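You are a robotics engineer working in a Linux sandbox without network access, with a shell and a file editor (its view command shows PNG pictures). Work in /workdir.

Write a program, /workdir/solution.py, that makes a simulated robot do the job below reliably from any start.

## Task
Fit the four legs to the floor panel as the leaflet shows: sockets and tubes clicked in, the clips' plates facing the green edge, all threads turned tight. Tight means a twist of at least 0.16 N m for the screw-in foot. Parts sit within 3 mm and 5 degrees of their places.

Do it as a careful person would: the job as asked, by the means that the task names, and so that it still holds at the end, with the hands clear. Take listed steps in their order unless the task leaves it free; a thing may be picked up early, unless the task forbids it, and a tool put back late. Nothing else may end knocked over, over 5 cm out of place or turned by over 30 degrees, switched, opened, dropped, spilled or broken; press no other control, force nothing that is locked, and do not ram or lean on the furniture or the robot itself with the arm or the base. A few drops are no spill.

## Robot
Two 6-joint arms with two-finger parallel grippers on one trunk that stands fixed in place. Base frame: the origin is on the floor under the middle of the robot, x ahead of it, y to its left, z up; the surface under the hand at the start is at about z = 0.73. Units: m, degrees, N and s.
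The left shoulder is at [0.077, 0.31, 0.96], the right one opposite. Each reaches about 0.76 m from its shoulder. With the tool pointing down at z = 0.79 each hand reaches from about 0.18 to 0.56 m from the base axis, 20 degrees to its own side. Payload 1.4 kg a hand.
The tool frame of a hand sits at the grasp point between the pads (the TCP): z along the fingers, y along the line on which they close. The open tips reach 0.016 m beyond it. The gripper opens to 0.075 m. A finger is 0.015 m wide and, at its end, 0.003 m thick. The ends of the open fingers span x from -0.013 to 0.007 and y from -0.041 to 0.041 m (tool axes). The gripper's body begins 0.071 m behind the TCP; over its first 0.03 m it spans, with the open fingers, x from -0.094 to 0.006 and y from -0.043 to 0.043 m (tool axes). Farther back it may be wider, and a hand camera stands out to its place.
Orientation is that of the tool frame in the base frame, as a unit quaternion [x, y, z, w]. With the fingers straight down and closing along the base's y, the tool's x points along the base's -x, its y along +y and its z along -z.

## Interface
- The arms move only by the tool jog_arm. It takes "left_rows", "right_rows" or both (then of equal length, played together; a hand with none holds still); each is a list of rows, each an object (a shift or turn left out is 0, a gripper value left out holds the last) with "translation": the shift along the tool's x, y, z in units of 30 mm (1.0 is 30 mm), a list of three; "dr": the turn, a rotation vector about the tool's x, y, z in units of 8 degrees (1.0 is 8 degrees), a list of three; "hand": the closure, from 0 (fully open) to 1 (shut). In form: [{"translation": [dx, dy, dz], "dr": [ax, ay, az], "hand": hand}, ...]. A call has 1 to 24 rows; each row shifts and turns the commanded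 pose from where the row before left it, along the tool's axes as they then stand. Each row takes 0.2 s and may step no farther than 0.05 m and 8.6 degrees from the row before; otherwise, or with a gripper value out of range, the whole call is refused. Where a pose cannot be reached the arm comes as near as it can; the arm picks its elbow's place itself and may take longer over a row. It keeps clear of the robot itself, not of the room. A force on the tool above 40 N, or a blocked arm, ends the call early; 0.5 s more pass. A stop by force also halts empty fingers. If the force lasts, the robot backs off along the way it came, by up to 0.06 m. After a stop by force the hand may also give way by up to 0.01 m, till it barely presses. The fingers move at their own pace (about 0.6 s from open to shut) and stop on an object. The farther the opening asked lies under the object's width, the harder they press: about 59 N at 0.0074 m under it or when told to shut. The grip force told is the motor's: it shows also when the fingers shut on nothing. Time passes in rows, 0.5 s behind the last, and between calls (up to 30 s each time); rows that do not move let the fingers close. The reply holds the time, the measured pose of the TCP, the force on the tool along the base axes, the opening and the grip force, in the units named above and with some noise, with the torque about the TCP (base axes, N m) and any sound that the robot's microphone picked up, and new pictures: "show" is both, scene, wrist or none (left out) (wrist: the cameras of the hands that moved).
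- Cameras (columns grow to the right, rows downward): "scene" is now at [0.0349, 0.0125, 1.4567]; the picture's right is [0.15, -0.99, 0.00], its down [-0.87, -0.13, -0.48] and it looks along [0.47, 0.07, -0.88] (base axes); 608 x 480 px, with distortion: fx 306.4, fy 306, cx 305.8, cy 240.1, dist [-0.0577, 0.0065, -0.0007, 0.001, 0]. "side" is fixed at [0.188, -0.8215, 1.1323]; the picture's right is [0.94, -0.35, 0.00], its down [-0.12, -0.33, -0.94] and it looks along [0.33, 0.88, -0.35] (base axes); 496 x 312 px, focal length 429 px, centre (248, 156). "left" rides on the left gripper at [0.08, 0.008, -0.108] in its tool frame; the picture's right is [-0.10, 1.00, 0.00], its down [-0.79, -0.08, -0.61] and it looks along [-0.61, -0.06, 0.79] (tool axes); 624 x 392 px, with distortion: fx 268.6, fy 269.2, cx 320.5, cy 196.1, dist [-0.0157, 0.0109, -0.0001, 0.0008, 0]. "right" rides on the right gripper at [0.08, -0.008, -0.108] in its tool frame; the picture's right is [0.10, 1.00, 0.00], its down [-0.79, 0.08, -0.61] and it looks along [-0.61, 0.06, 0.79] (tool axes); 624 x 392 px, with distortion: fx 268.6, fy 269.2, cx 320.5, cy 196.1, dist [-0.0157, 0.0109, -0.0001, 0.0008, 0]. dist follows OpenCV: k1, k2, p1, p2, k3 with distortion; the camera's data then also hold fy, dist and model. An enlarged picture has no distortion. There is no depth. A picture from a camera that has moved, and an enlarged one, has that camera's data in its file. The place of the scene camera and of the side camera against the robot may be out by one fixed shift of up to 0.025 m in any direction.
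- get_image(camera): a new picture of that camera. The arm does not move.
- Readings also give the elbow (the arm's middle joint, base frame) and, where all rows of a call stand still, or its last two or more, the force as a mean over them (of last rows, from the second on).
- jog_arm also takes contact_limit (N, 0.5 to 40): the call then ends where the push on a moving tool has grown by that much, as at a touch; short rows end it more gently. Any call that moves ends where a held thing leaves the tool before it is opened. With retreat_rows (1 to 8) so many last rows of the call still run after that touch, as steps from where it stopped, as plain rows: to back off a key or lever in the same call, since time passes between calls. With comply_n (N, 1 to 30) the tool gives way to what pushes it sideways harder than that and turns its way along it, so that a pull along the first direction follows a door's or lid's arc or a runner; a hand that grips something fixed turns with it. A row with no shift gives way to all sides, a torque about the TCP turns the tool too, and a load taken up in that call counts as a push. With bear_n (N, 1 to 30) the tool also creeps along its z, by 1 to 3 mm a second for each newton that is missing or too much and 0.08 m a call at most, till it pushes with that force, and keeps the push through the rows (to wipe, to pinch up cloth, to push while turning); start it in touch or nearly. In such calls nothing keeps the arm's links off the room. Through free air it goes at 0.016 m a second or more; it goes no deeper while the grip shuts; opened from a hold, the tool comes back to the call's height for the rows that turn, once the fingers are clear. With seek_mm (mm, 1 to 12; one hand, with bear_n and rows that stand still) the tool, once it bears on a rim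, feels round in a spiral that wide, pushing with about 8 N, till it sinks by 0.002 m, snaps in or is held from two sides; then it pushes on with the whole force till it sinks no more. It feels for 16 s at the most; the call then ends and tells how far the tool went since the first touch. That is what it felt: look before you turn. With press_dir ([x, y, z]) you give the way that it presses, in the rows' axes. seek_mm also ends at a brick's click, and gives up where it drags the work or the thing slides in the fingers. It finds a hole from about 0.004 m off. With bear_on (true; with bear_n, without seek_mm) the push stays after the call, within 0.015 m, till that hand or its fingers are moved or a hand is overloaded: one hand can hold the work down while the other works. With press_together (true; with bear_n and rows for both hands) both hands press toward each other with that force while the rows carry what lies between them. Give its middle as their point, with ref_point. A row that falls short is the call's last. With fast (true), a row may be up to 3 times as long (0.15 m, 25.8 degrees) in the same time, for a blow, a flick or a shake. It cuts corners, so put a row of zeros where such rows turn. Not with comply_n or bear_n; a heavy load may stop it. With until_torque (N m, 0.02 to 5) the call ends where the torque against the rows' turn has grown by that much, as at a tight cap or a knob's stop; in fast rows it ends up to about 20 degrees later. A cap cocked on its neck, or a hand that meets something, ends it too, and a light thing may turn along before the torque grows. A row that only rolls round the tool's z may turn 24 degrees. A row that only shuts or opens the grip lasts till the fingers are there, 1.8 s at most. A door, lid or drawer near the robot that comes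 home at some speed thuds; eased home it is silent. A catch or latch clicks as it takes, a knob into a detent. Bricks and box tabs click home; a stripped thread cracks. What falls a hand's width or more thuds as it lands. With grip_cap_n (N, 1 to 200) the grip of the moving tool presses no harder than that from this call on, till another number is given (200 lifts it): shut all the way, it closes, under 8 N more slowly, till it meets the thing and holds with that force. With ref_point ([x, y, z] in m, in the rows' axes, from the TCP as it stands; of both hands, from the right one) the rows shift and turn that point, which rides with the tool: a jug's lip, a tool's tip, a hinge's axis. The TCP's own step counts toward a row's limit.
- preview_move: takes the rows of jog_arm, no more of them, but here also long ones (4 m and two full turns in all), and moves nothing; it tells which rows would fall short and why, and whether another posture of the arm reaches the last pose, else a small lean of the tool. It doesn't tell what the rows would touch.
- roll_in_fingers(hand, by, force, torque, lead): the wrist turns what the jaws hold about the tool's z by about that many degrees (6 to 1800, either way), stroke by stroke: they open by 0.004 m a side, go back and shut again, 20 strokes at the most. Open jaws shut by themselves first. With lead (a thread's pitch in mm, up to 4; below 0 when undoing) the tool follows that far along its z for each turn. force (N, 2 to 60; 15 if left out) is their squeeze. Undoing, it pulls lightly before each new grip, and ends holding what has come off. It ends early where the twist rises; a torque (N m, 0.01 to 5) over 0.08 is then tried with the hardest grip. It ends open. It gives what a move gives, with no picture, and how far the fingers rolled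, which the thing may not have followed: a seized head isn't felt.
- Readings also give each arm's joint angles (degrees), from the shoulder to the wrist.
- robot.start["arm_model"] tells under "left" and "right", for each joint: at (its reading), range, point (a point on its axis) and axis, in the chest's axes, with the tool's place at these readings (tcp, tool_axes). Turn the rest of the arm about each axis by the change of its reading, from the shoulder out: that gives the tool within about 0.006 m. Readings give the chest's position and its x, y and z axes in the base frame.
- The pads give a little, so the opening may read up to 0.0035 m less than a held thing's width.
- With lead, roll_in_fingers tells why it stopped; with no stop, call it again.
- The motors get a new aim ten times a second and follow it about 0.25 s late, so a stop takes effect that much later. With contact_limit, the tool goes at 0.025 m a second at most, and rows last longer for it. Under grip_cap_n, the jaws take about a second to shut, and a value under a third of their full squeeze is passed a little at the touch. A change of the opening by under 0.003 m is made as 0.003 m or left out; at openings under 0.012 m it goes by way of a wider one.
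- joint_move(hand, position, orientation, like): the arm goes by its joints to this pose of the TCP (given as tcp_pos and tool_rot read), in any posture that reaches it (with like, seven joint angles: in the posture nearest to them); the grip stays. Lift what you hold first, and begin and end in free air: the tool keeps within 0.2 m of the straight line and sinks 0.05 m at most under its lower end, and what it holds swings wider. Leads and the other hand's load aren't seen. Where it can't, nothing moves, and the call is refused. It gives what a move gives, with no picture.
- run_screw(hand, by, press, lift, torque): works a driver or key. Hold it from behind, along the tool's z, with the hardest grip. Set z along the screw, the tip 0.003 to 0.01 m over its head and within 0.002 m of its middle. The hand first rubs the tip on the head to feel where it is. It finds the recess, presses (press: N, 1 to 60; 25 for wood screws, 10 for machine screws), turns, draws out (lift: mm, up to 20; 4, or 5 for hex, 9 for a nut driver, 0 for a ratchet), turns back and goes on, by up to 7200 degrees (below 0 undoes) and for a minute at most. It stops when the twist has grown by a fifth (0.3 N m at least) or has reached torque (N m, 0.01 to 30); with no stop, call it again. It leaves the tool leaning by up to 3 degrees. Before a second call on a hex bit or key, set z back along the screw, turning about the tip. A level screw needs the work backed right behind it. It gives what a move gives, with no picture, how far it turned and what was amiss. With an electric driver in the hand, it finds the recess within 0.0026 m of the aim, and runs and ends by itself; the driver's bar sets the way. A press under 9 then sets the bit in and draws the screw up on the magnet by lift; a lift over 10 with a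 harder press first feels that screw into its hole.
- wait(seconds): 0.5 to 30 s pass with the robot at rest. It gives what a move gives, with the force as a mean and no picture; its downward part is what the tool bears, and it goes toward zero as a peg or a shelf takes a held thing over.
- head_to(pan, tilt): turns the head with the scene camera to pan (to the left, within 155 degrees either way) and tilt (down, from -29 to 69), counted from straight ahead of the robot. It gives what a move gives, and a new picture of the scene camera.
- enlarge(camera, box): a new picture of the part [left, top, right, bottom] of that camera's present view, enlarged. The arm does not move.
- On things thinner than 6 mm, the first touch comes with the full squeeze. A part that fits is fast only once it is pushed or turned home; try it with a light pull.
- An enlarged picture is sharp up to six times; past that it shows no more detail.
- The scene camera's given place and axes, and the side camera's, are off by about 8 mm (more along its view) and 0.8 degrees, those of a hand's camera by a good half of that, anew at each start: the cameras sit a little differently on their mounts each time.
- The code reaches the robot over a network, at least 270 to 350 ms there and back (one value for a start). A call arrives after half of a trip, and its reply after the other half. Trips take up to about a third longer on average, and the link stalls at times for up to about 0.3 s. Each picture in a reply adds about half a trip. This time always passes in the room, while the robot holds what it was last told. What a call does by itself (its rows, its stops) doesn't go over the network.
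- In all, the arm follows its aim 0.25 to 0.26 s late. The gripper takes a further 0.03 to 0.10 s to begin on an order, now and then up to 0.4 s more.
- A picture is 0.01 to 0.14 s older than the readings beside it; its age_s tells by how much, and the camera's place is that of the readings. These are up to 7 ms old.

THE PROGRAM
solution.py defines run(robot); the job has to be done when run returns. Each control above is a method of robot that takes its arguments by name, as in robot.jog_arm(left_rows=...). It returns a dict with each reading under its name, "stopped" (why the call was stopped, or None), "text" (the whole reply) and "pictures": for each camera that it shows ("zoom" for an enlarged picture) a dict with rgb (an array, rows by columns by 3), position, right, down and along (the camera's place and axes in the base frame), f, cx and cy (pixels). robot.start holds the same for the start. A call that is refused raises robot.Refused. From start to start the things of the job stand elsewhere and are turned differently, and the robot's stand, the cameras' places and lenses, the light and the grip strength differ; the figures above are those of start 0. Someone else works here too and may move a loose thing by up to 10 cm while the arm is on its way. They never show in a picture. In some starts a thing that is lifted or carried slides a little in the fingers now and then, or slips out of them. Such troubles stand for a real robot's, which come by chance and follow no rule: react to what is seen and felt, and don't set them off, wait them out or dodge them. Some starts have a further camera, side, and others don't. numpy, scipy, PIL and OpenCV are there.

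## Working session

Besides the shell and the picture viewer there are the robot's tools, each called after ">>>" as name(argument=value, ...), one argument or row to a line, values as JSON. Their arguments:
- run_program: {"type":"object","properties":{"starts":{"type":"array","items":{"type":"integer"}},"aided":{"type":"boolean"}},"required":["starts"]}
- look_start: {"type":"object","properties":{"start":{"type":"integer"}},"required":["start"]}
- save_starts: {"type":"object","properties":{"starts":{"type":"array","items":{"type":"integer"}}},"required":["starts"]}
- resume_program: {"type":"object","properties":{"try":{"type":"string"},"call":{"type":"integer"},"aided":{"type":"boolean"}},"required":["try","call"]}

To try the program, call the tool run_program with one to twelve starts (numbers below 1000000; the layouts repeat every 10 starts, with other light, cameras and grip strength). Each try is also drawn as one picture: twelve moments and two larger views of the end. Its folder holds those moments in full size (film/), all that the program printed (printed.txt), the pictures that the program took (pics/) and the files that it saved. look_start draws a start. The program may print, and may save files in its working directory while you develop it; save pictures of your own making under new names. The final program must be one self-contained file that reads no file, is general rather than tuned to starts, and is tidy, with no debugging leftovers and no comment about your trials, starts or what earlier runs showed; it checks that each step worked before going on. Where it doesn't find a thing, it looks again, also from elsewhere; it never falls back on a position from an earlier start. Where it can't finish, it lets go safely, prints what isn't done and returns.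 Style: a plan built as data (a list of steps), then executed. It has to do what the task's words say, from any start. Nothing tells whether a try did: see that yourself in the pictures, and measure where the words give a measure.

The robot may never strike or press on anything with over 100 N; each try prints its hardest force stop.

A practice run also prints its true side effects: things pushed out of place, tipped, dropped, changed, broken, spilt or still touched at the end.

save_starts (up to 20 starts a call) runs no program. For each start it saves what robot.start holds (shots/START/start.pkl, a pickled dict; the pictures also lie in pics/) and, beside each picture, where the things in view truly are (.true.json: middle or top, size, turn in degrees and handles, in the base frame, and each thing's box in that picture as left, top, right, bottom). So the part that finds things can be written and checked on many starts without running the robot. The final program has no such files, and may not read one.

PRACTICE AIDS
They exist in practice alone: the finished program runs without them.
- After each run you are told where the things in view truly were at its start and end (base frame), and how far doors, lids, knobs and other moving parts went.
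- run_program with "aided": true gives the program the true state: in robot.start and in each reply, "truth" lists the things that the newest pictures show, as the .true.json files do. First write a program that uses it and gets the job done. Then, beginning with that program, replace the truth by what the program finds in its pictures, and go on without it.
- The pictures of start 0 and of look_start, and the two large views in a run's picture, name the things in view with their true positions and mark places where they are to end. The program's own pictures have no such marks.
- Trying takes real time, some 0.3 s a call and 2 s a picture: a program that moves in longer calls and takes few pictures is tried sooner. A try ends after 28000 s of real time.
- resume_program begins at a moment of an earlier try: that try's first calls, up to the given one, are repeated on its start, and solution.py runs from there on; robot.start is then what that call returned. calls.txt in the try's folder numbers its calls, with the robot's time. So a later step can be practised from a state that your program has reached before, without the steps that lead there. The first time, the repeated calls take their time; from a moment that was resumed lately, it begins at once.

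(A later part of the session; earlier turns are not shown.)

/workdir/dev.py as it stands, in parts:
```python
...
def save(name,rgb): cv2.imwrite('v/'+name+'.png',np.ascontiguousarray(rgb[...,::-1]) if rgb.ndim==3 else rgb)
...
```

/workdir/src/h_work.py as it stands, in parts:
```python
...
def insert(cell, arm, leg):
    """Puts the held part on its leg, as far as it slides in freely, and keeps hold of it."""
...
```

>>> run_program(
  starts=[3010,3121,3232,3343,3454,3565,3676,3787,3898,3909],
  aided=false,
)

```text
start 3010: the program ran to its end; ended at 1752 s after 832 calls; force stops 0; side effects: none; picture: runs/032_start3010/film.png
truly, at the start (base frame, m): plinth clip middle [0.548, 0.524, 0.748], turned -30.0 degrees; plinth clip middle [0.54, 0.411, 0.748], turned 80.0 degrees; leg socket middle [0.313, 0.47, 0.758], turned 45.0 degrees; leg tube middle [0.311, -0.254, 0.755], turned 58.0 degrees; screw-in foot middle [0.607, -0.288, 0.758], turned 6.0 degrees; leg socket middle [0.443, 0.547, 0.757], turned 16.0 degrees; leg tube middle [0.47, -0.361, 0.753], turned -78.0 degrees; screw-in foot middle [0.481, -0.151, 0.76], turned 19.0 degrees; leg socket middle [0.552, 0.335, 0.757], turned 29.0 degrees; leg tube middle [0.474, -0.223, 0.786], turned 79.0 degrees; screw-in foot middle [0.615, -0.158, 0.758], turned -42.0 degrees; leg socket middle [0.424, 0.312, 0.758], turned -166.0 degrees; leg tube middle [0.311, -0.006, 0.755], turned 15.0 degrees; screw-in foot middle [0.292, -0.107, 0.758], turned -24.0 degrees; leg kit board middle [0.475, 0.11, 0.747], turned -90.0 degrees; unit floor panel middle [0.476, 0.11, 0.748], turned -90.0 degrees
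truly, at the end (base frame, m): plinth clip middle [0.392, 0.026, 0.792], turned -94.0 degrees; plinth clip middle [0.409, 0.224, 0.792], turned -94.0 degrees; leg socket middle [0.416, 0.224, 0.765], turned 37.0 degrees; leg tube middle [0.399, 0.025, 0.809], turned 138.0 degrees; screw-in foot middle [0.399, 0.025, 0.854], turned 42.0 degrees; leg socket middle [0.566, 0.211, 0.765], turned -34.0 degrees; leg tube middle [0.416, 0.224, 0.809], turned -81.0 degrees; screw-in foot middle [0.566, 0.211, 0.854], turned -8.0 degrees; leg socket middle [0.399, 0.025, 0.765], turned -16.0 degrees; leg tube middle [0.548, 0.012, 0.809], turned 119.0 degrees; screw-in foot middle [0.416, 0.224, 0.854], turned -17.0 degrees; leg socket middle [0.548, 0.012, 0.765], turned -131.0 degrees; leg tube middle [0.566, 0.211, 0.809], turned -114.0 degrees; screw-in foot middle [0.548, 0.012, 0.854], turned 11.0 degrees
truly, parts that move: way bar (green end pushed in: it drives in; red: o slides from -5 (shut) to 5 (open) mm: 5 at the start, 5 to 5 on the way, 5 at the end; electric cross screwdriver shaft turns from 0 (shut) to 360 (open) degrees: -0 at the start, -0 to -0 on the way, -0 at the end
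All four legs are fitted.

start 3121: the program ran to its end; ended at 1711 s after 818 calls; force stops 0; side effects: none; picture: runs/032_start3121/film.png
truly, at the start (base frame, m): plinth clip middle [0.593, 0.348, 0.748], turned -61.0 degrees; plinth clip middle [0.528, 0.166, 0.748], turned 126.0 degrees; leg socket middle [0.509, 0.372, 0.757], turned 93.0 degrees; leg tube middle [0.39, -0.434, 0.755], turned 163.0 degrees; screw-in foot middle [0.321, -0.413, 0.758], turned 86.0 degrees; leg socket middle [0.361, 0.158, 0.758], turned -83.0 degrees; leg tube middle [0.485, -0.256, 0.755], turned 168.0 degrees; screw-in foot middle [0.432, -0.334, 0.758], turned -159.0 degrees; leg socket middle [0.298, 0.312, 0.757], turned 123.0 degrees; leg tube middle [0.581, -0.481, 0.755], turned 86.0 degrees; screw-in foot middle [0.463, -0.473, 0.759], turned -44.0 degrees; leg socket middle [0.344, 0.393, 0.757], turned -177.0 degrees; leg tube middle [0.643, -0.367, 0.755], turned 44.0 degrees; screw-in foot middle [0.633, -0.277, 0.758], turned 147.0 degrees; leg kit board middle [0.475, -0.04, 0.747], turned -90.0 degrees; unit floor panel middle [0.476, -0.04, 0.748], turned -90.0 degrees
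truly, at the end (base frame, m): plinth clip middle [0.397, -0.136, 0.792], turned -91.0 degrees; plinth clip middle [0.404, 0.064, 0.792], turned -92.0 degrees; leg socket middle [0.561, 0.058, 0.765], turned 57.0 degrees; leg tube middle [0.553, -0.142, 0.809], turned -112.0 degrees; screw-in foot middle [0.411, 0.064, 0.854], turned 154.0 degrees; leg socket middle [0.553, -0.142, 0.765], turned -46.0 degrees; leg tube middle [0.561, 0.058, 0.809], turned -174.0 degrees; screw-in foot middle [0.403, -0.136, 0.854], turned -133.0 degrees; leg socket middle [0.411, 0.064, 0.765], turned 81.0 degrees; leg tube middle [0.403, -0.136, 0.809], turned -66.0 degrees; screw-in foot middle [0.553, -0.142, 0.854], turned 43.0 degrees; leg socket middle [0.403, -0.136, 0.765], turned 96.0 degrees; leg tube middle [0.411, 0.064, 0.809], turned -176.0 degrees; screw-in foot middle [0.561, 0.058, 0.854], turned 177.0 degrees
truly, parts that move: way bar (green end pushed in: it drives in; red: o slides from -5 (shut) to 5 (open) mm: 5 at the start, 5 to 5 on the way, 5 at the end; electric cross screwdriver shaft turns from 0 (shut) to 360 (open) degrees: -0 at the start, -0 to -0 on the way, -0 at the end
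All four legs are fitted.

start 3232: the program ran to its end; ended at 1938 s after 969 calls; force stops 0; side effects: none; picture: runs/032_start3232/film.png
truly, at the start (base frame, m): plinth clip middle [0.636, 0.397, 0.748], turned -3.0 degrees; plinth clip middle [0.707, 0.329, 0.748], turned -3.0 degrees; leg socket middle [0.499, 0.461, 0.758], turned 10.0 degrees; leg tube middle [0.359, 0.122, 0.755], turned 16.0 degrees; screw-in foot middle [0.344, -0.122, 0.758], turned -130.0 degrees; leg socket middle [0.426, 0.249, 0.758], turned -1.0 degrees; leg tube middle [0.661, -0.291, 0.755], turned 2.0 degrees; screw-in foot middle [0.494, -0.411, 0.749], turned 35.0 degrees; leg socket middle [0.345, 0.416, 0.757], turned -127.0 degrees; leg tube middle [0.381, -0.301, 0.755], turned 94.0 degrees; screw-in foot middle [0.617, -0.356, 0.762], turned -72.0 degrees; leg socket middle [0.528, 0.252, 0.758], turned 107.0 degrees; leg tube middle [0.397, -0.349, 0.755], turned 88.0 degrees; screw-in foot middle [0.53, -0.172, 0.76], turned 162.0 degrees; leg kit board middle [0.525, 0.06, 0.747], turned -90.0 degrees; unit floor panel middle [0.526, 0.06, 0.748], turned -90.0 degrees
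truly, at the end (base frame, m): plinth clip middle [0.453, -0.041, 0.792], turned -90.0 degrees; plinth clip middle [0.455, 0.158, 0.792], turned -90.0 degrees; leg socket middle [0.46, -0.042, 0.765], turned -65.0 degrees; leg tube middle [0.611, 0.158, 0.809], turned -132.0 degrees; screw-in foot middle [0.611, 0.158, 0.854], turned -90.0 degrees; leg socket middle [0.61, -0.042, 0.765], turned -23.0 degrees; leg tube middle [0.461, 0.158, 0.809], turned 152.0 degrees; screw-in foot middle [0.46, -0.042, 0.854], turned 79.0 degrees; leg socket middle [0.461, 0.158, 0.765], turned -167.0 degrees; leg tube middle [0.61, -0.042, 0.809], turned 139.0 degrees; screw-in foot middle [0.61, -0.042, 0.854], turned -44.0 degrees; leg socket middle [0.611, 0.158, 0.765], turned 155.0 degrees; leg tube middle [0.46, -0.042, 0.809], turned 147.0 degrees; screw-in foot middle [0.461, 0.158, 0.854], turned -159.0 degrees
truly, parts that move: way bar (green end pushed in: it drives in; red: o slides from -5 (shut) to 5 (open) mm: 5 at the start, 5 to 5 on the way, 5 at the end
While trying to screw in the foot of leg 4 till it is tight: the right arm cannot reach that far.
All four legs are fitted.

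start 3343: the program ran to its end; ended at 1860 s after 899 calls; force stops 0; side effects: none; picture: runs/032_start3343/film.png
truly, at the start (base frame, m): plinth clip middle [0.577, 0.494, 0.748], turned 9.0 degrees; plinth clip middle [0.39, 0.533, 0.748], turned 134.0 degrees; leg socket middle [0.334, 0.458, 0.758], turned -2.0 degrees; leg tube middle [0.299, -0.101, 0.755], turned -32.0 degrees; screw-in foot middle [0.621, -0.29, 0.758], turned 72.0 degrees; leg socket middle [0.38, 0.36, 0.76], turned -90.0 degrees; leg tube middle [0.4, -0.336, 0.755], turned 49.0 degrees; screw-in foot middle [0.47, -0.105, 0.758], turned -43.0 degrees; leg socket middle [0.47, 0.45, 0.76], turned -90.0 degrees; leg tube middle [0.295, 0.039, 0.755], turned -54.0 degrees; screw-in foot middle [0.402, -0.274, 0.758], turned -170.0 degrees; leg socket middle [0.462, 0.307, 0.758], turned -69.0 degrees; leg tube middle [0.594, -0.158, 0.755], turned 154.0 degrees; screw-in foot middle [0.322, -0.269, 0.758], turned 93.0 degrees; leg kit board middle [0.475, 0.11, 0.747], turned -90.0 degrees; unit floor panel middle [0.476, 0.11, 0.748], turned -90.0 degrees
truly, at the end (base frame, m): plinth clip middle [0.401, 0.013, 0.792], turned -91.0 degrees; plinth clip middle [0.406, 0.212, 0.792], turned -91.0 degrees; leg socket middle [0.413, 0.212, 0.765], turned -45.0 degrees; leg tube middle [0.408, 0.012, 0.809], turned 143.0 degrees; screw-in foot middle [0.413, 0.212, 0.854], turned 125.0 degrees; leg socket middle [0.563, 0.208, 0.765], turned -111.0 degrees; leg tube middle [0.558, 0.008, 0.809], turned 139.0 degrees; screw-in foot middle [0.558, 0.008, 0.854], turned -59.0 degrees; leg socket middle [0.408, 0.012, 0.765], turned -156.0 degrees;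 leg tube middle [0.563, 0.208, 0.809], turned -126.0 degrees; screw-in foot middle [0.408, 0.012, 0.854], turned -137.0 degrees; leg socket middle [0.558, 0.008, 0.765], turned -43.0 degrees; leg tube middle [0.413, 0.212, 0.809], turned 171.0 degrees; screw-in foot middle [0.563, 0.208, 0.854], turned 147.0 degrees
truly, parts that move: electric cross screwdriver shaft turns from 0 (shut) to 360 (open) degrees: -0 at the start, -0 to -0 on the way, -0 at the end
All four legs are fitted.

start 3454: the program ran to its end; ended at 1778 s after 862 calls; force stops 0; side effects: none; picture: runs/032_start3454/film.png
truly, at the start (base frame, m): plinth clip middle [0.579, 0.376, 0.748], turned -3.0 degrees; plinth clip middle [0.609, 0.092, 0.748], turned -115.0 degrees; leg socket middle [0.28, 0.289, 0.758], turned 148.0 degrees; leg tube middle [0.439, -0.163, 0.786], turned -69.0 degrees; screw-in foot middle [0.564, -0.216, 0.758], turned 175.0 degrees; leg socket middle [0.504, 0.279, 0.757], turned -49.0 degrees; leg tube middle [0.439, -0.229, 0.755], turned -177.0 degrees; screw-in foot middle [0.301, -0.326, 0.758], turned -169.0 degrees; leg socket middle [0.386, 0.253, 0.758], turned -159.0 degrees; leg tube middle [0.541, -0.152, 0.755], turned 160.0 degrees; screw-in foot middle [0.244, -0.101, 0.758], turned -155.0 degrees; leg socket middle [0.386, 0.496, 0.757], turned -66.0 degrees; leg tube middle [0.604, -0.025, 0.755], turned -155.0 degrees; screw-in foot middle [0.49, -0.447, 0.749], turned 24.0 degrees; unit floor panel middle [0.426, 0.06, 0.748], turned -90.0 degrees; leg kit board middle [0.425, 0.06, 0.747], turned -90.0 degrees
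truly, at the end (base frame, m): plinth clip middle [0.353, -0.039, 0.792], turned -89.0 degrees; plinth clip middle [0.352, 0.16, 0.792], turned -90.0 degrees; leg socket middle [0.359, 0.16, 0.765], turned 101.0 degrees; leg tube middle [0.51, -0.04, 0.809], turned -64.0 degrees; screw-in foot middle [0.51, -0.04, 0.854], turned -170.0 degrees; leg socket middle [0.36, -0.04, 0.765], turned -88.0 degrees; leg tube middle [0.359, 0.16, 0.809], turned -116.0 degrees; screw-in foot middle [0.36, -0.04, 0.854], turned -120.0 degrees; leg socket middle [0.51, -0.04, 0.765], turned -122.0 degrees; leg tube middle [0.36, -0.04, 0.809], turned -47.0 degrees; screw-in foot middle [0.509, 0.16, 0.854], turned -65.0 degrees; leg socket middle [0.509, 0.16, 0.765], turned -115.0 degrees; leg tube middle [0.509, 0.16, 0.809], turned -154.0 degrees; screw-in foot middle [0.359, 0.16, 0.854], turned 18.0 degrees
truly, parts that move: way bar (green end pushed in: it drives in; red: o slides from -5 (shut) to 5 (open) mm: 5 at the start, 5 to 5 on the way, 5 at the end; electric cross screwdriver shaft turns from 0 (shut) to 360 (open) degrees: -0 at the start, -0 to -0 on the way, -0 at the end
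All four legs are fitted.

start 3565: the program ran to its end; ended at 1477 s after 706 calls; force stops 0; side effects: unit tube on the floor; picture: runs/032_start3565/film.png
truly, at the start (base frame, m): plinth clip middle [0.558, 0.422, 0.748], turned 162.0 degrees; plinth clip middle [0.421, 0.437, 0.748], turned -14.0 degrees; leg socket middle [0.279, 0.412, 0.758], turned -158.0 degrees; leg tube middle [0.239, -0.27, 0.755], turned -15.0 degrees; screw-in foot middle [0.598, -0.291, 0.758], turned 82.0 degrees; leg socket middle [0.542, 0.232, 0.757], turned 115.0 degrees; leg tube middle [0.447, -0.441, 0.755], turned 54.0 degrees; screw-in foot middle [0.351, -0.348, 0.757], turned 26.0 degrees; leg socket middle [0.251, 0.292, 0.757], turned -128.0 degrees; leg tube middle [0.559, -0.416, 0.755], turned 56.0 degrees; screw-in foot middle [0.263, -0.346, 0.758], turned -158.0 degrees; leg socket middle [0.466, 0.213, 0.758], turned 179.0 degrees; leg tube middle [0.438, -0.205, 0.755], turned -173.0 degrees; screw-in foot middle [0.38, -0.442, 0.758], turned -14.0 degrees; leg kit board middle [0.425, 0.01, 0.747], turned -90.0 degrees; unit floor panel middle [0.426, 0.01, 0.748], turned -90.0 degrees
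truly, at the end (base frame, m): plinth clip middle [0.558, 0.422, 0.748], turned 162.0 degrees; plinth clip middle [0.421, 0.437, 0.748], turned -14.0 degrees; leg socket middle [0.36, -0.09, 0.765], turned 62.0 degrees; leg tube middle [-0.225, -0.234, 0.016], turned 141.0 degrees; screw-in foot middle [0.598, -0.291, 0.758], turned 82.0 degrees; leg socket middle [0.51, 0.11, 0.765], turned 98.0 degrees; leg tube middle [0.51, 0.11, 0.809], turned -170.0 degrees; screw-in foot middle [0.351, -0.348, 0.757], turned 26.0 degrees; leg socket middle [0.36, 0.11, 0.765], turned -153.0 degrees; leg tube middle [0.36, -0.09, 0.809], turned 69.0 degrees; screw-in foot middle [0.263, -0.346, 0.758], turned -158.0 degrees; leg socket middle [0.51, -0.09, 0.765], turned -159.0 degrees; leg tube middle [0.51, -0.09, 0.809], turned -118.0 degrees; screw-in foot middle [0.38, -0.442, 0.758], turned -14.0 degrees
truly, parts that move: way bar (green end pushed in: it drives in; red: o slides from -5 (shut) to 5 (open) mm: 5 at the start, 5 to 5 on the way, 5 at the end
While trying to click in the tube of leg 2: the right arm stopped: stopped in row 5 (right hand): the held thing left the tool; the commanded pose is now the measured one.
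While trying to click in the tube of leg 4: no loose tube is to be seen.
While trying to click in the tube of leg 4: no loose tube is to be seen.
While trying to click in the tube of leg 4: no loose tube is to be seen.
While trying to click in the tube of leg 4: no loose tube is to be seen.
While trying to click in the tube of leg 4: no loose tube is to be seen.
While trying to click in the tube of leg 4: no loose tube is to be seen.
While trying to click in the tube of leg 4: no loose tube is to be seen.
While trying to click in the tube of leg 4: no loose tube is to be seen.
Not done: click in the tube of leg 4; slide a clip onto leg 3, its plate toward the green edge; slide a clip onto leg 4, its plate toward the green edge; screw in the foot of leg 1 till it is tight; screw in the foot of leg 2 till it is tight; screw in the foot of leg 3 till it is tight; screw in the foot of leg 4 till it is tight; park the hands and inspect the work.

start 3676: the program ran to its end; ended at 2083 s after 1035 calls; force stops 0; side effects: none; picture: runs/032_start3676/film.png
truly, at the start (base frame, m): plinth clip middle [0.546, 0.524, 0.748], turned 63.0 degrees; plinth clip middle [0.661, 0.188, 0.748], turned -61.0 degrees; leg socket middle [0.289, 0.23, 0.757], turned -93.0 degrees; leg tube middle [0.596, -0.166, 0.755], turned -70.0 degrees; screw-in foot middle [0.305, -0.273, 0.758], turned -63.0 degrees; leg socket middle [0.296, 0.339, 0.757], turned 8.0 degrees; leg tube middle [0.381, -0.323, 0.755], turned 107.0 degrees; screw-in foot middle [0.488, -0.223, 0.757], turned -51.0 degrees; leg socket middle [0.379, 0.539, 0.757], turned -111.0 degrees; leg tube middle [0.636, -0.27, 0.755], turned -32.0 degrees; screw-in foot middle [0.576,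 -0.366, 0.75], turned -173.0 degrees; leg socket middle [0.63, 0.475, 0.757], turned 22.0 degrees; leg tube middle [0.299, -0.103, 0.755], turned 8.0 degrees; screw-in foot middle [0.455, -0.425, 0.749], turned 14.0 degrees; leg kit board middle [0.475, 0.11, 0.747], turned -90.0 degrees; unit floor panel middle [0.476, 0.11, 0.748], turned -90.0 degrees
truly, at the end (base frame, m): plinth clip middle [0.405, 0.21, 0.792], turned -90.0 degrees; plinth clip middle [0.404, 0.01, 0.792], turned -94.0 degrees; leg socket middle [0.41, 0.009, 0.765], turned -103.0 degrees; leg tube middle [0.41, 0.009, 0.809], turned -84.0 degrees; screw-in foot middle [0.56, 0.008, 0.854], turned -22.0 degrees; leg socket middle [0.563, 0.208, 0.765], turned -52.0 degrees; leg tube middle [0.563, 0.208, 0.809], turned -175.0 degrees; screw-in foot middle [0.41, 0.009, 0.854], turned -145.0 degrees; leg socket middle [0.56, 0.008, 0.765], turned 163.0 degrees; leg tube middle [0.413, 0.209, 0.809], turned -131.0 degrees; screw-in foot middle [0.563, 0.208, 0.854], turned -47.0 degrees; leg socket middle [0.413, 0.209, 0.765], turned 21.0 degrees; leg tube middle [0.56, 0.008, 0.809], turned 177.0 degrees; screw-in foot middle [0.413, 0.209, 0.854], turned 39.0 degrees
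truly, parts that move: way bar (green end pushed in: it drives in; red: o slides from -5 (shut) to 5 (open) mm: 5 at the start, 5 to 5 on the way, 5 at the end; electric cross screwdriver shaft turns from 0 (shut) to 360 (open) degrees: -0 at the start, -0 to -0 on the way, -0 at the end
All four legs are fitted.

start 3787: the program ran to its end; ended at 1978 s after 971 calls; force stops 0; side effects: none; picture: runs/032_start3787/film.png
truly, at the start (base frame, m): plinth clip middle [0.567, 0.32, 0.748], turned -86.0 degrees; plinth clip middle [0.658, 0.147, 0.748], turned -27.0 degrees; leg socket middle [0.317, 0.218, 0.758], turned -122.0 degrees; leg tube middle [0.634, -0.482, 0.755], turned -13.0 degrees; screw-in foot middle [0.564, -0.534, 0.758], turned 8.0 degrees; leg socket middle [0.299, 0.309, 0.757], turned 167.0 degrees; leg tube middle [0.354, -0.451, 0.755], turned -160.0 degrees; screw-in foot middle [0.31, -0.306, 0.758], turned 108.0 degrees; leg socket middle [0.548, 0.167, 0.757], turned -18.0 degrees; leg tube middle [0.428, -0.534, 0.755], turned -52.0 degrees; screw-in foot middle [0.607, -0.336, 0.758], turned -65.0 degrees; leg socket middle [0.448, 0.34, 0.757], turned -21.0 degrees; leg tube middle [0.478, -0.416, 0.786], turned 105.0 degrees; screw-in foot middle [0.308, -0.388, 0.758], turned -16.0 degrees; leg kit board middle [0.475, -0.09, 0.747], turned -90.0 degrees; unit floor panel middle [0.476, -0.09, 0.748], turned -90.0 degrees
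truly, at the end (base frame, m): plinth clip middle [0.399, -0.19, 0.792], turned -91.0 degrees; plinth clip middle [0.403, 0.01, 0.792], turned -91.0 degrees; leg socket middle [0.555, -0.194, 0.765], turned 176.0 degrees; leg tube middle [0.411, 0.01, 0.809], turned 174.0 degrees; screw-in foot middle [0.561, 0.006, 0.854], turned 63.0 degrees; leg socket middle [0.411, 0.01, 0.765], turned 144.0 degrees; leg tube middle [0.561, 0.006, 0.809], turned -114.0 degrees; screw-in foot middle [0.405, -0.19, 0.854], turned 125.0 degrees; leg socket middle [0.405, -0.19, 0.765], turned -84.0 degrees; leg tube middle [0.405, -0.19, 0.809], turned -124.0 degrees; screw-in foot middle [0.411, 0.01, 0.854], turned -17.0 degrees; leg socket middle [0.561, 0.006, 0.765], turned -62.0 degrees; leg tube middle [0.555, -0.194, 0.809], turned 133.0 degrees; screw-in foot middle [0.555, -0.194, 0.854], turned 42.0 degrees
truly, parts that move: way bar (green end pushed in: it drives in; red: o slides from -5 (shut) to 5 (open) mm: 5 at the start, 5 to 5 on the way, 5 at the end; electric cross screwdriver shaft turns from 0 (shut) to 360 (open) degrees: -0 at the start, -0 to -0 on the way, -0 at the end
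While trying to slide a clip onto leg 3, its plate toward the green edge: a clip is no longer where it was.
All four legs are fitted.

start 3898: the program ran to its end; ended at 1942 s after 924 calls; force stops 0; side effects: none; picture: runs/032_start3898/film.png
truly, at the start (base frame, m): plinth clip middle [0.564, 0.353, 0.748], turned -70.0 degrees; plinth clip middle [0.625, 0.219, 0.748], turned 156.0 degrees; leg socket middle [0.315, 0.279, 0.757], turned 92.0 degrees; leg tube middle [0.306, 0.017, 0.755], turned -29.0 degrees; screw-in foot middle [0.535, -0.215, 0.762], turned -90.0 degrees; leg socket middle [0.545, 0.435, 0.757], turned 106.0 degrees; leg tube middle [0.302, -0.094, 0.755], turned 150.0 degrees; screw-in foot middle [0.375, -0.384, 0.758], turned 133.0 degrees; leg socket middle [0.649, 0.341, 0.757], turned -57.0 degrees; leg tube middle [0.488, -0.3, 0.755], turned -179.0 degrees; screw-in foot middle [0.481, -0.512, 0.749], turned 103.0 degrees; leg socket middle [0.302, 0.203, 0.757], turned -87.0 degrees; leg tube middle [0.554, -0.429, 0.755], turned -78.0 degrees; screw-in foot middle [0.616, -0.289, 0.758], turned 165.0 degrees
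truly, at the end (base frame, m): plinth clip middle [0.401, -0.087, 0.792], turned -91.0 degrees; plinth clip middle [0.407, 0.113, 0.792], turned -91.0 degrees; leg socket middle [0.407, -0.087, 0.765], turned 80.0 degrees; leg tube middle [0.563, 0.109, 0.809], turned -147.0 degrees; screw-in foot middle [0.407, -0.087, 0.854], turned -137.0 degrees; leg socket middle [0.563, 0.109, 0.765], turned 69.0 degrees; leg tube middle [0.557, -0.091, 0.809], turned 142.0 degrees; screw-in foot middle [0.557, -0.091, 0.854], turned 177.0 degrees; leg socket middle [0.413, 0.113, 0.765], turned -123.0 degrees; leg tube middle [0.413, 0.113, 0.809], turned -169.0 degrees; screw-in foot middle [0.413, 0.113, 0.854], turned -71.0 degrees; leg socket middle [0.557, -0.091, 0.765], turned -133.0 degrees; leg tube middle [0.407, -0.087, 0.809], turned -82.0 degrees; screw-in foot middle [0.563, 0.109, 0.854], turned -127.0 degrees
truly, parts that move: way bar (green end pushed in: it drives in; red: o slides from -5 (shut) to 5 (open) mm: 5 at the start, 5 to 5 on the way, 5 at the end; electric cross screwdriver shaft turns from 0 (shut) to 360 (open) degrees: -0 at the start, -0 to -0 on the way, -0 at the end
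All four legs are fitted.

start 3909: the program ran to its end; ended at 2015 s after 941 calls; force stops 0; side effects: none; picture: runs/032_start3909/film.png
truly, at the start (base frame, m): plinth clip middle [0.565, 0.453, 0.748], turned -68.0 degrees; plinth clip middle [0.249, 0.315, 0.748], turned 130.0 degrees; leg socket middle [0.269, 0.455, 0.758], turned -153.0 degrees; leg tube middle [0.542, -0.264, 0.755], turned 176.0 degrees; screw-in foot middle [0.277, -0.242, 0.758], turned 6.0 degrees; leg socket middle [0.572, 0.35, 0.757], turned 121.0 degrees; leg tube middle [0.505, -0.367, 0.752], turned -73.0 degrees; screw-in foot middle [0.367, -0.349, 0.758], turned -162.0 degrees; leg socket middle [0.419, 0.513, 0.757], turned -173.0 degrees; leg tube middle [0.554, -0.186, 0.755], turned -138.0 degrees; screw-in foot middle [0.598, -0.107, 0.758], turned -12.0 degrees; leg socket middle [0.473, 0.427, 0.758], turned 17.0 degrees; leg tube middle [0.238, -0.03, 0.755], turned -40.0 degrees; screw-in foot middle [0.422, -0.214, 0.758], turned -5.0 degrees; leg kit board middle [0.425, 0.11, 0.747], turned -90.0 degrees; unit floor panel middle [0.426, 0.11, 0.748], turned -90.0 degrees
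truly, at the end (base frame, m): plinth clip middle [0.354, 0.011, 0.792], turned -83.0 degrees; plinth clip middle [0.355, 0.21, 0.792], turned -76.0 degrees; leg socket middle [0.36, 0.011, 0.765], turned -116.0 degrees; leg tube middle [0.51, 0.009, 0.809], turned -70.0 degrees; screw-in foot middle [0.511, 0.209, 0.854], turned 65.0 degrees; leg socket middle [0.361, 0.211, 0.765], turned 85.0 degrees; leg tube middle [0.511, 0.209, 0.809], turned -150.0 degrees; screw-in foot middle [0.51, 0.009, 0.854], turned -117.0 degrees; leg socket middle [0.511, 0.209, 0.765], turned 137.0 degrees; leg tube middle [0.36, 0.011, 0.809], turned -93.0 degrees; screw-in foot middle [0.361, 0.211, 0.854], turned 44.0 degrees; leg socket middle [0.51, 0.009, 0.765], turned -26.0 degrees; leg tube middle [0.361, 0.211, 0.809], turned 117.0 degrees; screw-in foot middle [0.36, 0.011, 0.854], turned -6.0 degrees
truly, parts that move: way bar (green end pushed in: it drives in; red: o slides from -5 (shut) to 5 (open) mm: 5 at the start, 5 to 5 on the way, 5 at the end; electric cross screwdriver shaft turns from 0 (shut) to 360 (open) degrees: -0 at the start, -0 to -0 on the way, -0 at the end
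While trying to slide a clip onto leg 3, its plate toward the green edge: the clip is not on leg 3 as it should be.
While trying to slide a clip onto leg 3, its plate toward the green edge: the clip is not on leg 3 as it should be.
While trying to slide a clip onto leg 3, its plate toward the green edge: the clip is not on leg 3 as it should be.
While trying to slide a clip onto leg 3, its plate toward the green edge: the clip is not on leg 3 as it should be.
While trying to slide a clip onto leg 3, its plate toward the green edge: the clip is not on leg 3 as it should be.
While trying to slide a clip onto leg 3, its plate toward the green edge: the clip is not on leg 3 as it should be.
While trying to slide a clip onto leg 3, its plate toward the green edge: the clip is not on leg 3 as it should be.
Not done: slide a clip onto leg 3, its plate toward the green edge; slide a clip onto leg 4, its plate toward the green edge; park the hands and inspect the work.
```

```bash
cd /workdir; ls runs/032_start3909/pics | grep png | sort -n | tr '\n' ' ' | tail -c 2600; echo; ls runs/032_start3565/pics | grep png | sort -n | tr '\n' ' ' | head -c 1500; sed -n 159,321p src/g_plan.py
```

```text
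_zoom.png 062_left.png 064_zoom.png 073_left.png 075_zoom.png 078_left.png 079_zoom.png 096_left.png 098_zoom.png 103_left.png 105_zoom.png 110_left.png 111_zoom.png 124_left.png 126_zoom.png 127_left.png 128_zoom.png 136_left.png 137_zoom.png 142_left.png 143_zoom.png 164_right.png 166_zoom.png 172_right.png 174_zoom.png 180_right.png 181_zoom.png 194_right.png 196_zoom.png 202_right.png 204_zoom.png 208_right.png 209_zoom.png 222_left.png 224_zoom.png 239_right.png 240_zoom.png 249_right.png 250_zoom.png 259_right.png 261_zoom.png 268_right.png 269_zoom.png 274_right.png 275_zoom.png 293_left.png 294_zoom.png 302_left.png 304_zoom.png 313_left.png 314_zoom.png 323_left.png 324_zoom.png 330_left.png 331_zoom.png 349_left.png 350_zoom.png 357_left.png 358_zoom.png 362_left.png 363_zoom.png 373_left.png 375_zoom.png 377_left.png 378_zoom.png 385_left.png 386_zoom.png 397_left.png 398_zoom.png 406_left.png 407_zoom.png 410_left.png 412_zoom.png 420_left.png 421_zoom.png 425_right.png 426_zoom.png 435_right.png 436_zoom.png 442_right.png 443_zoom.png 455_right.png 456_zoom.png 549_left.png 550_zoom.png 555_left.png 556_zoom.png 559_left.png 560_zoom.png 573_left.png 574_zoom.png 655_right.png 656_zoom.png 662_right.png 663_zoom.png 669_right.png 670_zoom.png 679_right.png 680_zoom.png 763_right.png 764_zoom.png 770_right.png 771_zoom.png 776_right.png 777_zoom.png 789_left.png 790_zoom.png 871_scene.png 872_zoom.png 873_zoom.png 874_zoom.png 875_zoom.png 876_zoom.png 877_zoom.png 878_zoom.png 879_zoom.png 880_zoom.png 881_zoom.png 884_left.png 885_zoom.png 891_scene.png 892_zoom.png 893_zoom.png 894_zoom.png 895_zoom.png 896_zoom.png 897_zoom.png 898_zoom.png 899_zoom.png 900_zoom.png 901_zoom.png 903_left.png 904_zoom.png 910_scene.png 911_zoom.png 912_zoom.png 913_zoom.png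 914_zoom.png 915_zoom.png 916_zoom.png 917_zoom.png 918_zoom.png 919_zoom.png 920_zoom.png 922_left.png 923_zoom.png 929_scene.png 930_zoom.png 931_zoom.png 932_zoom.png 933_zoom.png 934_zoom.png 935_zoom.png 936_zoom.png 937_zoom.png 938_zoom.png 939_zoom.png 941_left.png 942_zoom.png 948_scene.png 949_zoom.png 950_zoom.png 951_zoom.png 952_zoom.png 953_zoom.png 954_zoom.png 955_zoom.png 956_zoom.png 957_zoom.png 958_zoom.png 960_left.png 961_zoom.png 967_scene.png 968_zoom.png 969_zoom.png 970_zoom.png 971_zoom.png 972_zoom.png 973_zoom.png 974_zoom.png 975_zoom.png 976_zoom.png 977_zoom.png 979_left.png 980_zoom.png 986_scene.png 987_zoom.png 988_zoom.png 989_zoom.png 990_zoom.png 991_zoom.png 992_zoom.png 993_zoom.png 994_zoom.png 995_zoom.png 996_zoom.png 998_left.png 999_zoom.png 
000_left.png 000_right.png 000_scene.png 000_side.png 003_scene.png 004_scene.png 005_zoom.png 006_zoom.png 007_zoom.png 008_zoom.png 009_zoom.png 010_zoom.png 011_zoom.png 012_zoom.png 013_right.png 015_right.png 016_right.png 018_right.png 022_left.png 024_left.png 025_left.png 027_left.png 030_left.png 031_zoom.png 040_left.png 042_zoom.png 048_left.png 049_zoom.png 062_left.png 064_zoom.png 071_left.png 073_zoom.png 077_left.png 078_zoom.png 097_left.png 098_zoom.png 107_left.png 108_zoom.png 115_left.png 116_zoom.png 125_left.png 126_zoom.png 133_left.png 134_zoom.png 139_left.png 140_zoom.png 157_right.png 158_zoom.png 164_right.png 165_zoom.png 171_right.png 172_zoom.png 186_right.png 188_zoom.png 199_scene.png 200_zoom.png 201_zoom.png 202_zoom.png 203_zoom.png 204_zoom.png 205_zoom.png 206_zoom.png 207_zoom.png 208_scene.png 209_zoom.png 210_zoom.png 211_zoom.png 212_zoom.png 213_zoom.png 214_zoom.png 215_zoom.png 216_zoom.png 217_zoom.png 218_zoom.png 219_zoom.png 220_zoom.png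 221_scene.png 222_zoom.png 223_zoom.png 224_zoom.png 225_zoom.png 226_zoom.png 227_zoom.png 228_zoom.png 229_zoom.png 230_zoom.png 231_zoom.png 232_zoom.png 233_zoom.png 234_right.png 235_zoom.png 243_right.png 244_zoom.png 256_left.png 258_zoom.png 267_left.png 268_zoom.png 275_left.png 276_zoom.png 292_right.png 293_zoom.png 301_right.png 302_zoom.png 316_left.png 317_zoom.png 327_left.png 328_zoom.png 332_left.png 333_zoom.png 344_left.png 346_left.png 347_left.png 348_left.png 349_left.pngdef resting_places(bench, kind, lying):
    """Poses at which a part can be set down, spread over the flat and free woodwork; the roomiest first."""
    shape, balls, found = SHAPES[kind], PART_BALLS[kind], []
    if kind == "clip":
        ways = spun(EY * -90, 6) if lying else spun(EX * 0, 8)
    else:
        ways = tilted(({"socket": 109, "tube": 90, "foot": 93}[kind], 8)) if lying else tilted((0, 1))
    grid = corners(np.arange(-0.15, 0.171, 0.02), np.arange(-0.43, 0.431, 0.02), [0])
    disc = np.concatenate([circle(1, 0), circle(0.55, 0, 9)])
    for R in ways:
        poses = pose(R, grid - R @ shape.middle * [1, 1, 0] - EZ * (shape.points @ R[2]).min())
        centres = apply(poses, balls[:, :3])
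        under, round_about = (ground(centres[:, :, None] + radii[:, None, None] * disc, bench.panel, holes=holes)
                              for radii, holes in ((balls[:, 3] + MM, True), (balls[:, 3] + 0.022, False)))
        level = ground(centres, bench.panel, holes=True).min(1)
        flat = (under == level[:, None, None]).all((1, 2)) & (round_about.max((1, 2)) <= level)
        flat &= (level != PANEL_TOP) | (apply(inverse(bench.panel), centres)[..., 0].min(1) > -0.075)    # off its marks
        poses[:, 2, 3] += level
        free = bench.gap(apply(poses, balls[:, :3]), balls[:, 3], (), 0.08, woodwork=False)
        merit = np.where(flat & (free > 0.015), free + 2 * (level - BOARD_TOP), -np.inf)
        for _ in range(12 if len(ways) > 1 else 30):
            best = merit.argmax()
            if np.isfinite(merit[best]):
                found.append((merit[best], poses[best]))
                merit[norm(grid - grid[best], axis=1) < (0.09 if len(ways) > 1 else 0.05)] = -np.inf
    return [place for _, place in sorted(found, key=lambda pair: -pair[0])]


@dataclass
class Move:
    part: Part
    arm: Arm
    grasp: Grasp
    place: np.ndarray                               # where it is set down on the way; None: it goes to its leg
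    cost: float


def cheapest_chain(sources, stations, goal, bias, direct):
    """The first move of the cheapest way, by up to three moves, from a source over stations to the goal."""
    stops, count = sources + stations + [goal], len(sources)
    table = np.array([stop.cost.ravel() for stop in stops], np.float32) + np.float32(bias / 2)
    hops = np.array([(table + row).min(1) for row in table]) + MOVE_COST
    hops[:, :count] = np.inf
    np.fill_diagonal(hops, np.inf)
    hops[:count, -1] += 0 if direct else np.inf
    while True:
        to_go, onward = np.append(np.full(len(stops) - 1, np.inf), 0), []
        for _ in range(3):
            onward.append((hops + to_go).argmin(1))
            to_go = np.append((hops + to_go).min(1)[:-1], 0)
        trail = [int(to_go[:count].argmin())]
        if not np.isfinite(to_go[trail[0]]):
            return None
        while trail[-1] < len(stops) - 1:
            trail.append(onward.pop()[trail[-1]])
        ways = [np.unravel_index((table[i] + table[j]).argmin(), goal.cost.shape) for i, j in zip(trail, trail[1:])]
        doubtful = [(i, way) for way, *ends in zip(ways, trail, trail[1:]) for i in ends if not stops[i].checked[way]]
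        if not doubtful:
            first, second, (a, g) = stops[trail[0]], stops[trail[1]], ways[0]
            place = None if second is goal else second.place
            return Move(first.part, goal.arms[a], goal.grasps[g], place, to_go[trail[0]])
        for i, way in doubtful:
            stops[i].check(*way)
        for i in {i for i, _ in doubtful}:
            table[i] = stops[i].cost.ravel() + bias / 2
            least = (table + table[i]).min(1) + MOVE_COST
            hops[i], hops[:, i] = (np.where(np.isfinite(line), least, np.inf) for line in (hops[i], hops[:, i]))


def plan_move(cell, parts, leg, dither=0.0, now=None, then=None):
    """The next move that brings one of these parts, all of one kind, toward the leg; None where there is no way.

    With a bench as it will be then, the part is only set down where it can wait. Dither varies the choice.
    """
    kind, arms, now = parts[0].kind, list(cell.arms.values()), now or cell.bench
    bench, grasps = copy.copy(then or now), GRASPS[kind]
    bench.berth = 0.0
    bias = cell.random.uniform(0, dither, len(arms) * len(grasps))
    sources = [Options(now, kind, part.pose, grasps, arms, part, step=10) for part in parts]
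    for source in sources:
        source.add(cell.random.uniform(0, dither))
    goal = Options(bench, kind, bench.seat(kind, leg), grasps, arms, seated=True)
    stations, move = [], cheapest_chain(sources, [], goal, bias, not then)
    for lying, good_enough in ((False, 2.3 * MOVE_COST), (True, 3.8 * MOVE_COST)):
        if move is None or move.cost > good_enough + dither:
            for place in resting_places(bench, kind, lying):
                stations.append(Options(bench, kind, place, grasps, arms, step=20))
                stations[-1].add(4.0 if then and bench.on_panel(place[:3, 3]) else 0.0)
            move = cheapest_chain(sources, stations, goal, bias, not then)
    return move


def plan_making_room(cell):
    """A move that takes a part from where the legs, once they stand, would keep the hands from it."""
    bench = cell.bench
    for part in bench.parts:
        if part.state == "loose" and not part.shifted and norm(part.middle[:2] - LEG_PLACES, axis=1).min() < 0.2:
            if plan_move(cell, [part], LAST_LEG, now=bench.ahead(part.kind, berth=0.015)) is None:
                move = plan_move(cell, [part], LAST_LEG, then=bench.ahead(part.kind))
                if move:
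                    return move
    return None


def plan_next(cell, kind, leg, dither):
    """The next move toward having a part of this kind on the leg, if need be one that clears a neighbour away."""
    bench, parts = cell.bench, cell.bench.loose(kind)
    if not parts:
        raise Trouble(f"no loose {kind} is to be seen")
    in_the_way = [part for part in parts if bench.on_panel(part.middle)]
    move = (in_the_way and plan_move(cell, in_the_way, leg, dither)) or plan_move(cell, parts, leg, dither)
    places = np.array([part.middle for part in parts] + [bench.seat(kind, leg)[:3, 3]])
    apart = {other: norm(other.middle - places, axis=1).min() for other in bench.parts
             if other.state == "loose" and other.kind != kind}
    for other in sorted(apart, key=lambda other: (other.shifted, apart[other])):
        if move is None and apart[other] < 0.16:
            move = plan_move(cell, [other], LAST_LEG, dither, then=bench.ahead(other.kind))
    if move is None:
        for part in parts:
            part.hemmed = True
        move = plan_move(cell, parts, leg, dither)
    if move is None:
        raise Trouble(f"no {kind} can be brought to leg {leg + 1}")
    return move


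def plan_rest(cell, arm):
    """The roomiest place at which the held part can be set down as it lies in the fingers."""
    kind, grasp = arm.held.kind, Grasp(inverse(arm.grip), arm.width)
    for lying in (False, True):
        for place in resting_places(cell.bench.ahead(kind), kind, lying):
            with contextlib.suppress(Trouble):
                Options(cell.bench, kind, place, [grasp], [arm]).best()
                return place
    raise Trouble(f"there is no place to set the {kind} down")


def plan_strokes(cell, foot, dither):
    """The arm and grasp that best turn a foot on its leg, and the spins at which a stroke begins and ends."""
    step, seat = 5 * DEG, cell.bench.seat("foot", foot.leg)
    best = (-np.inf,)
    for arm, grasp in itertools.product(cell.arms.values(), GRASPS["foot"]):
        if grasp.cost == 0 and -11 * DEG < grasp.lean < 71 * DEG:
            tools = seat @ spins_of("foot", 5) @ grasp.tool
            q, room = arm.model.joints(np.array([tools, shift(0, 0, -0.01) @ tools, tools @ shift(0, 0, -0.03),
                                                 tools @ shift(0, 0, -STAND_OFF)]))
            good = (room[:2].min(0) > 7 * DEG) & (room[2] > 2 * DEG) & (q[0, :, 2] > 30 * DEG)
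            bias = cell.random.uniform(0, dither / 2) - 5 * (grasp.lean > 51 * DEG)     # the head slips in such a grip
            if good.any():
                centres, radii = arm.balls(q[1, good], grasp.width + 0.018, loaded=False)
                good[good] = cell.bench.gap(centres, radii, [foot], 0.012) > 4 * MM
            for first in np.flatnonzero(good):
                length = int(np.append(np.roll(good, -first)[:25], False).argmin()) - 1
                spanned = np.roll(q[0], -first, 0)[:length + 1]
                merit = length * step - 2 * abs(grasp.lean) - 0.2 * abs(spanned[:, 5]).max() + bias
                midway = (first + length // 2) % len(tools)
                if length * step > 20 * DEG and room[3, midway] > 2 * DEG and merit > best[0]:
                    best = (merit, arm, grasp, (first + length) * step, first * step)
    if len(best) == 1:
        raise Trouble(f"no hand has room to turn the foot of leg {foot.leg + 1}")
    return best[1:]
```

View /workdir/runs/032_start3565/film.png

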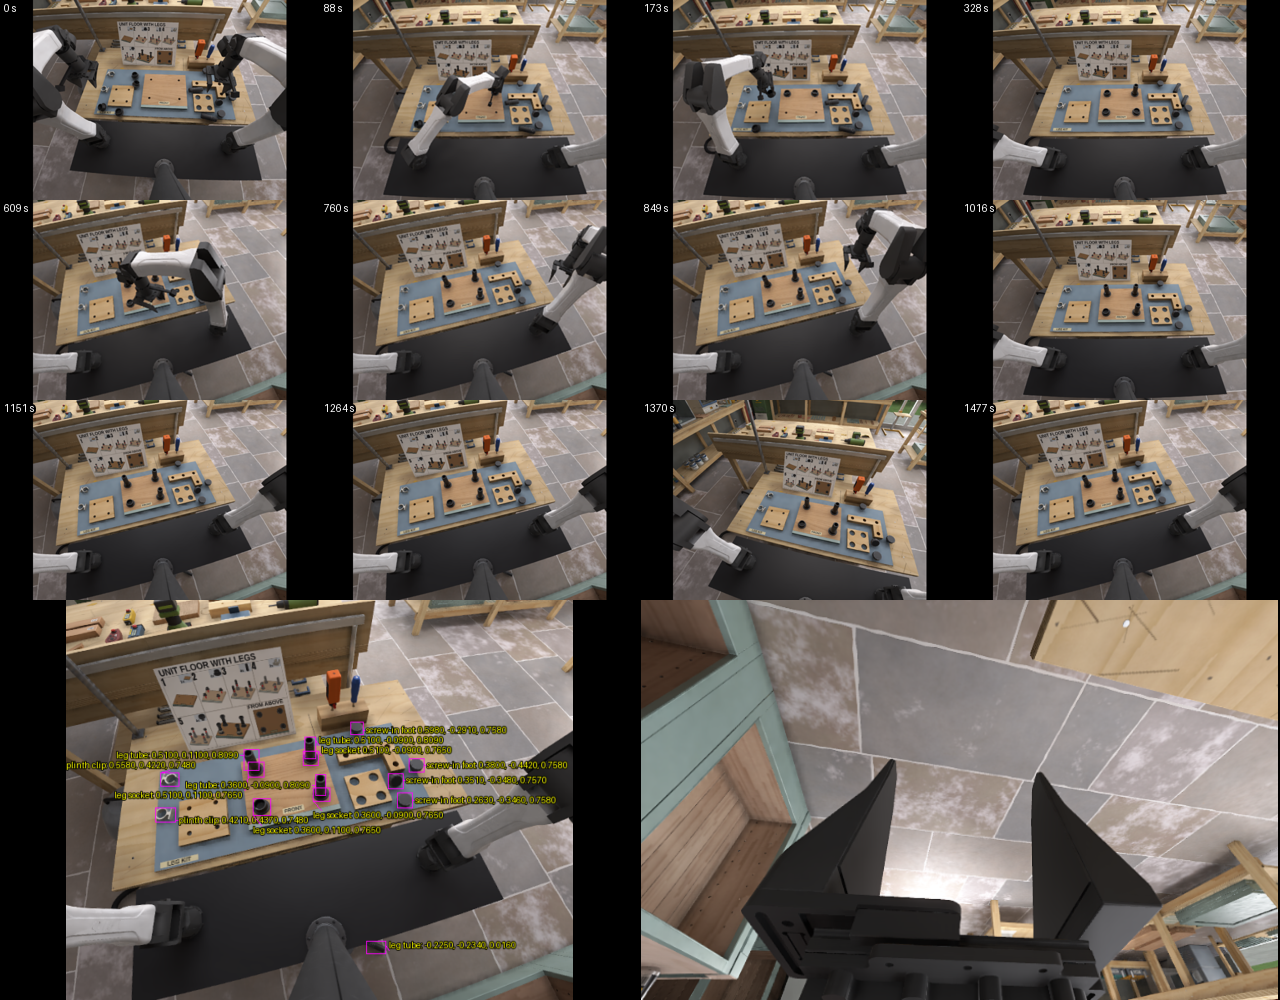

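```bash
cd /workdir && cat > mont.py <<'E'
import sys
from PIL import Image, ImageDraw
def mont(items,out,W=420,H=265,cols=4):
    im=Image.new('RGB',(W*cols,H*(-(-len(items)//cols))))
    for i,(d,n) in enumerate(items):
        a=Image.open('runs/%s/pics/%s.png'%(d,n)).convert('RGB'); a.thumbnail((W,H)); a=a.point(lambda v:int(255*(v/255)**.7)); im.paste(a,((i%cols)*W,(i//cols)*H)); ImageDraw.Draw(im).text(((i%cols)*W+4,(i//cols)*H+4),n,fill=(255,255,0))
    im.save(out)
if __name__=='__main__': mont([(sys.argv[1],n) for n in sys.argv[2:]],'/tmp/m.png')
E
python - <<'E'
import sys; sys.path.insert(0,'/workdir')
from mont import mont
a='032_start3909'; b='032_start3565'
mont([(a,n) for n in '378_zoom 386_zoom 412_zoom 421_zoom 669_right 679_right 776_right 789_left 884_left 885_zoom 904_zoom 942_zoom 980_zoom 999_zoom'.split()]+[(b,'186_right'),(b,'188_zoom')],'/tmp/m.png')
E
sed -n 150,168p runs/032_start3565/calls.txt | tr '\n' ';'
```

```text
150 293.5 s jog_arm;151 294.9 s jog_arm;152 296.4 s jog_arm;153 298.1 s jog_arm;154 300.3 s jog_arm;155 305.1 s jog_arm;156 305.6 s enlarge;157 307.5 s jog_arm;158 309.6 s jog_arm;159 311.2 s jog_arm;160 313.9 s jog_arm;161 315.4 s jog_arm;162 317.2 s jog_arm;163 320.1 s jog_arm;164 325.6 s jog_arm;165 326.6 s joint_move;166 327.9 s head_to;167 328.5 s enlarge;168 329.0 s enlarge;
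```

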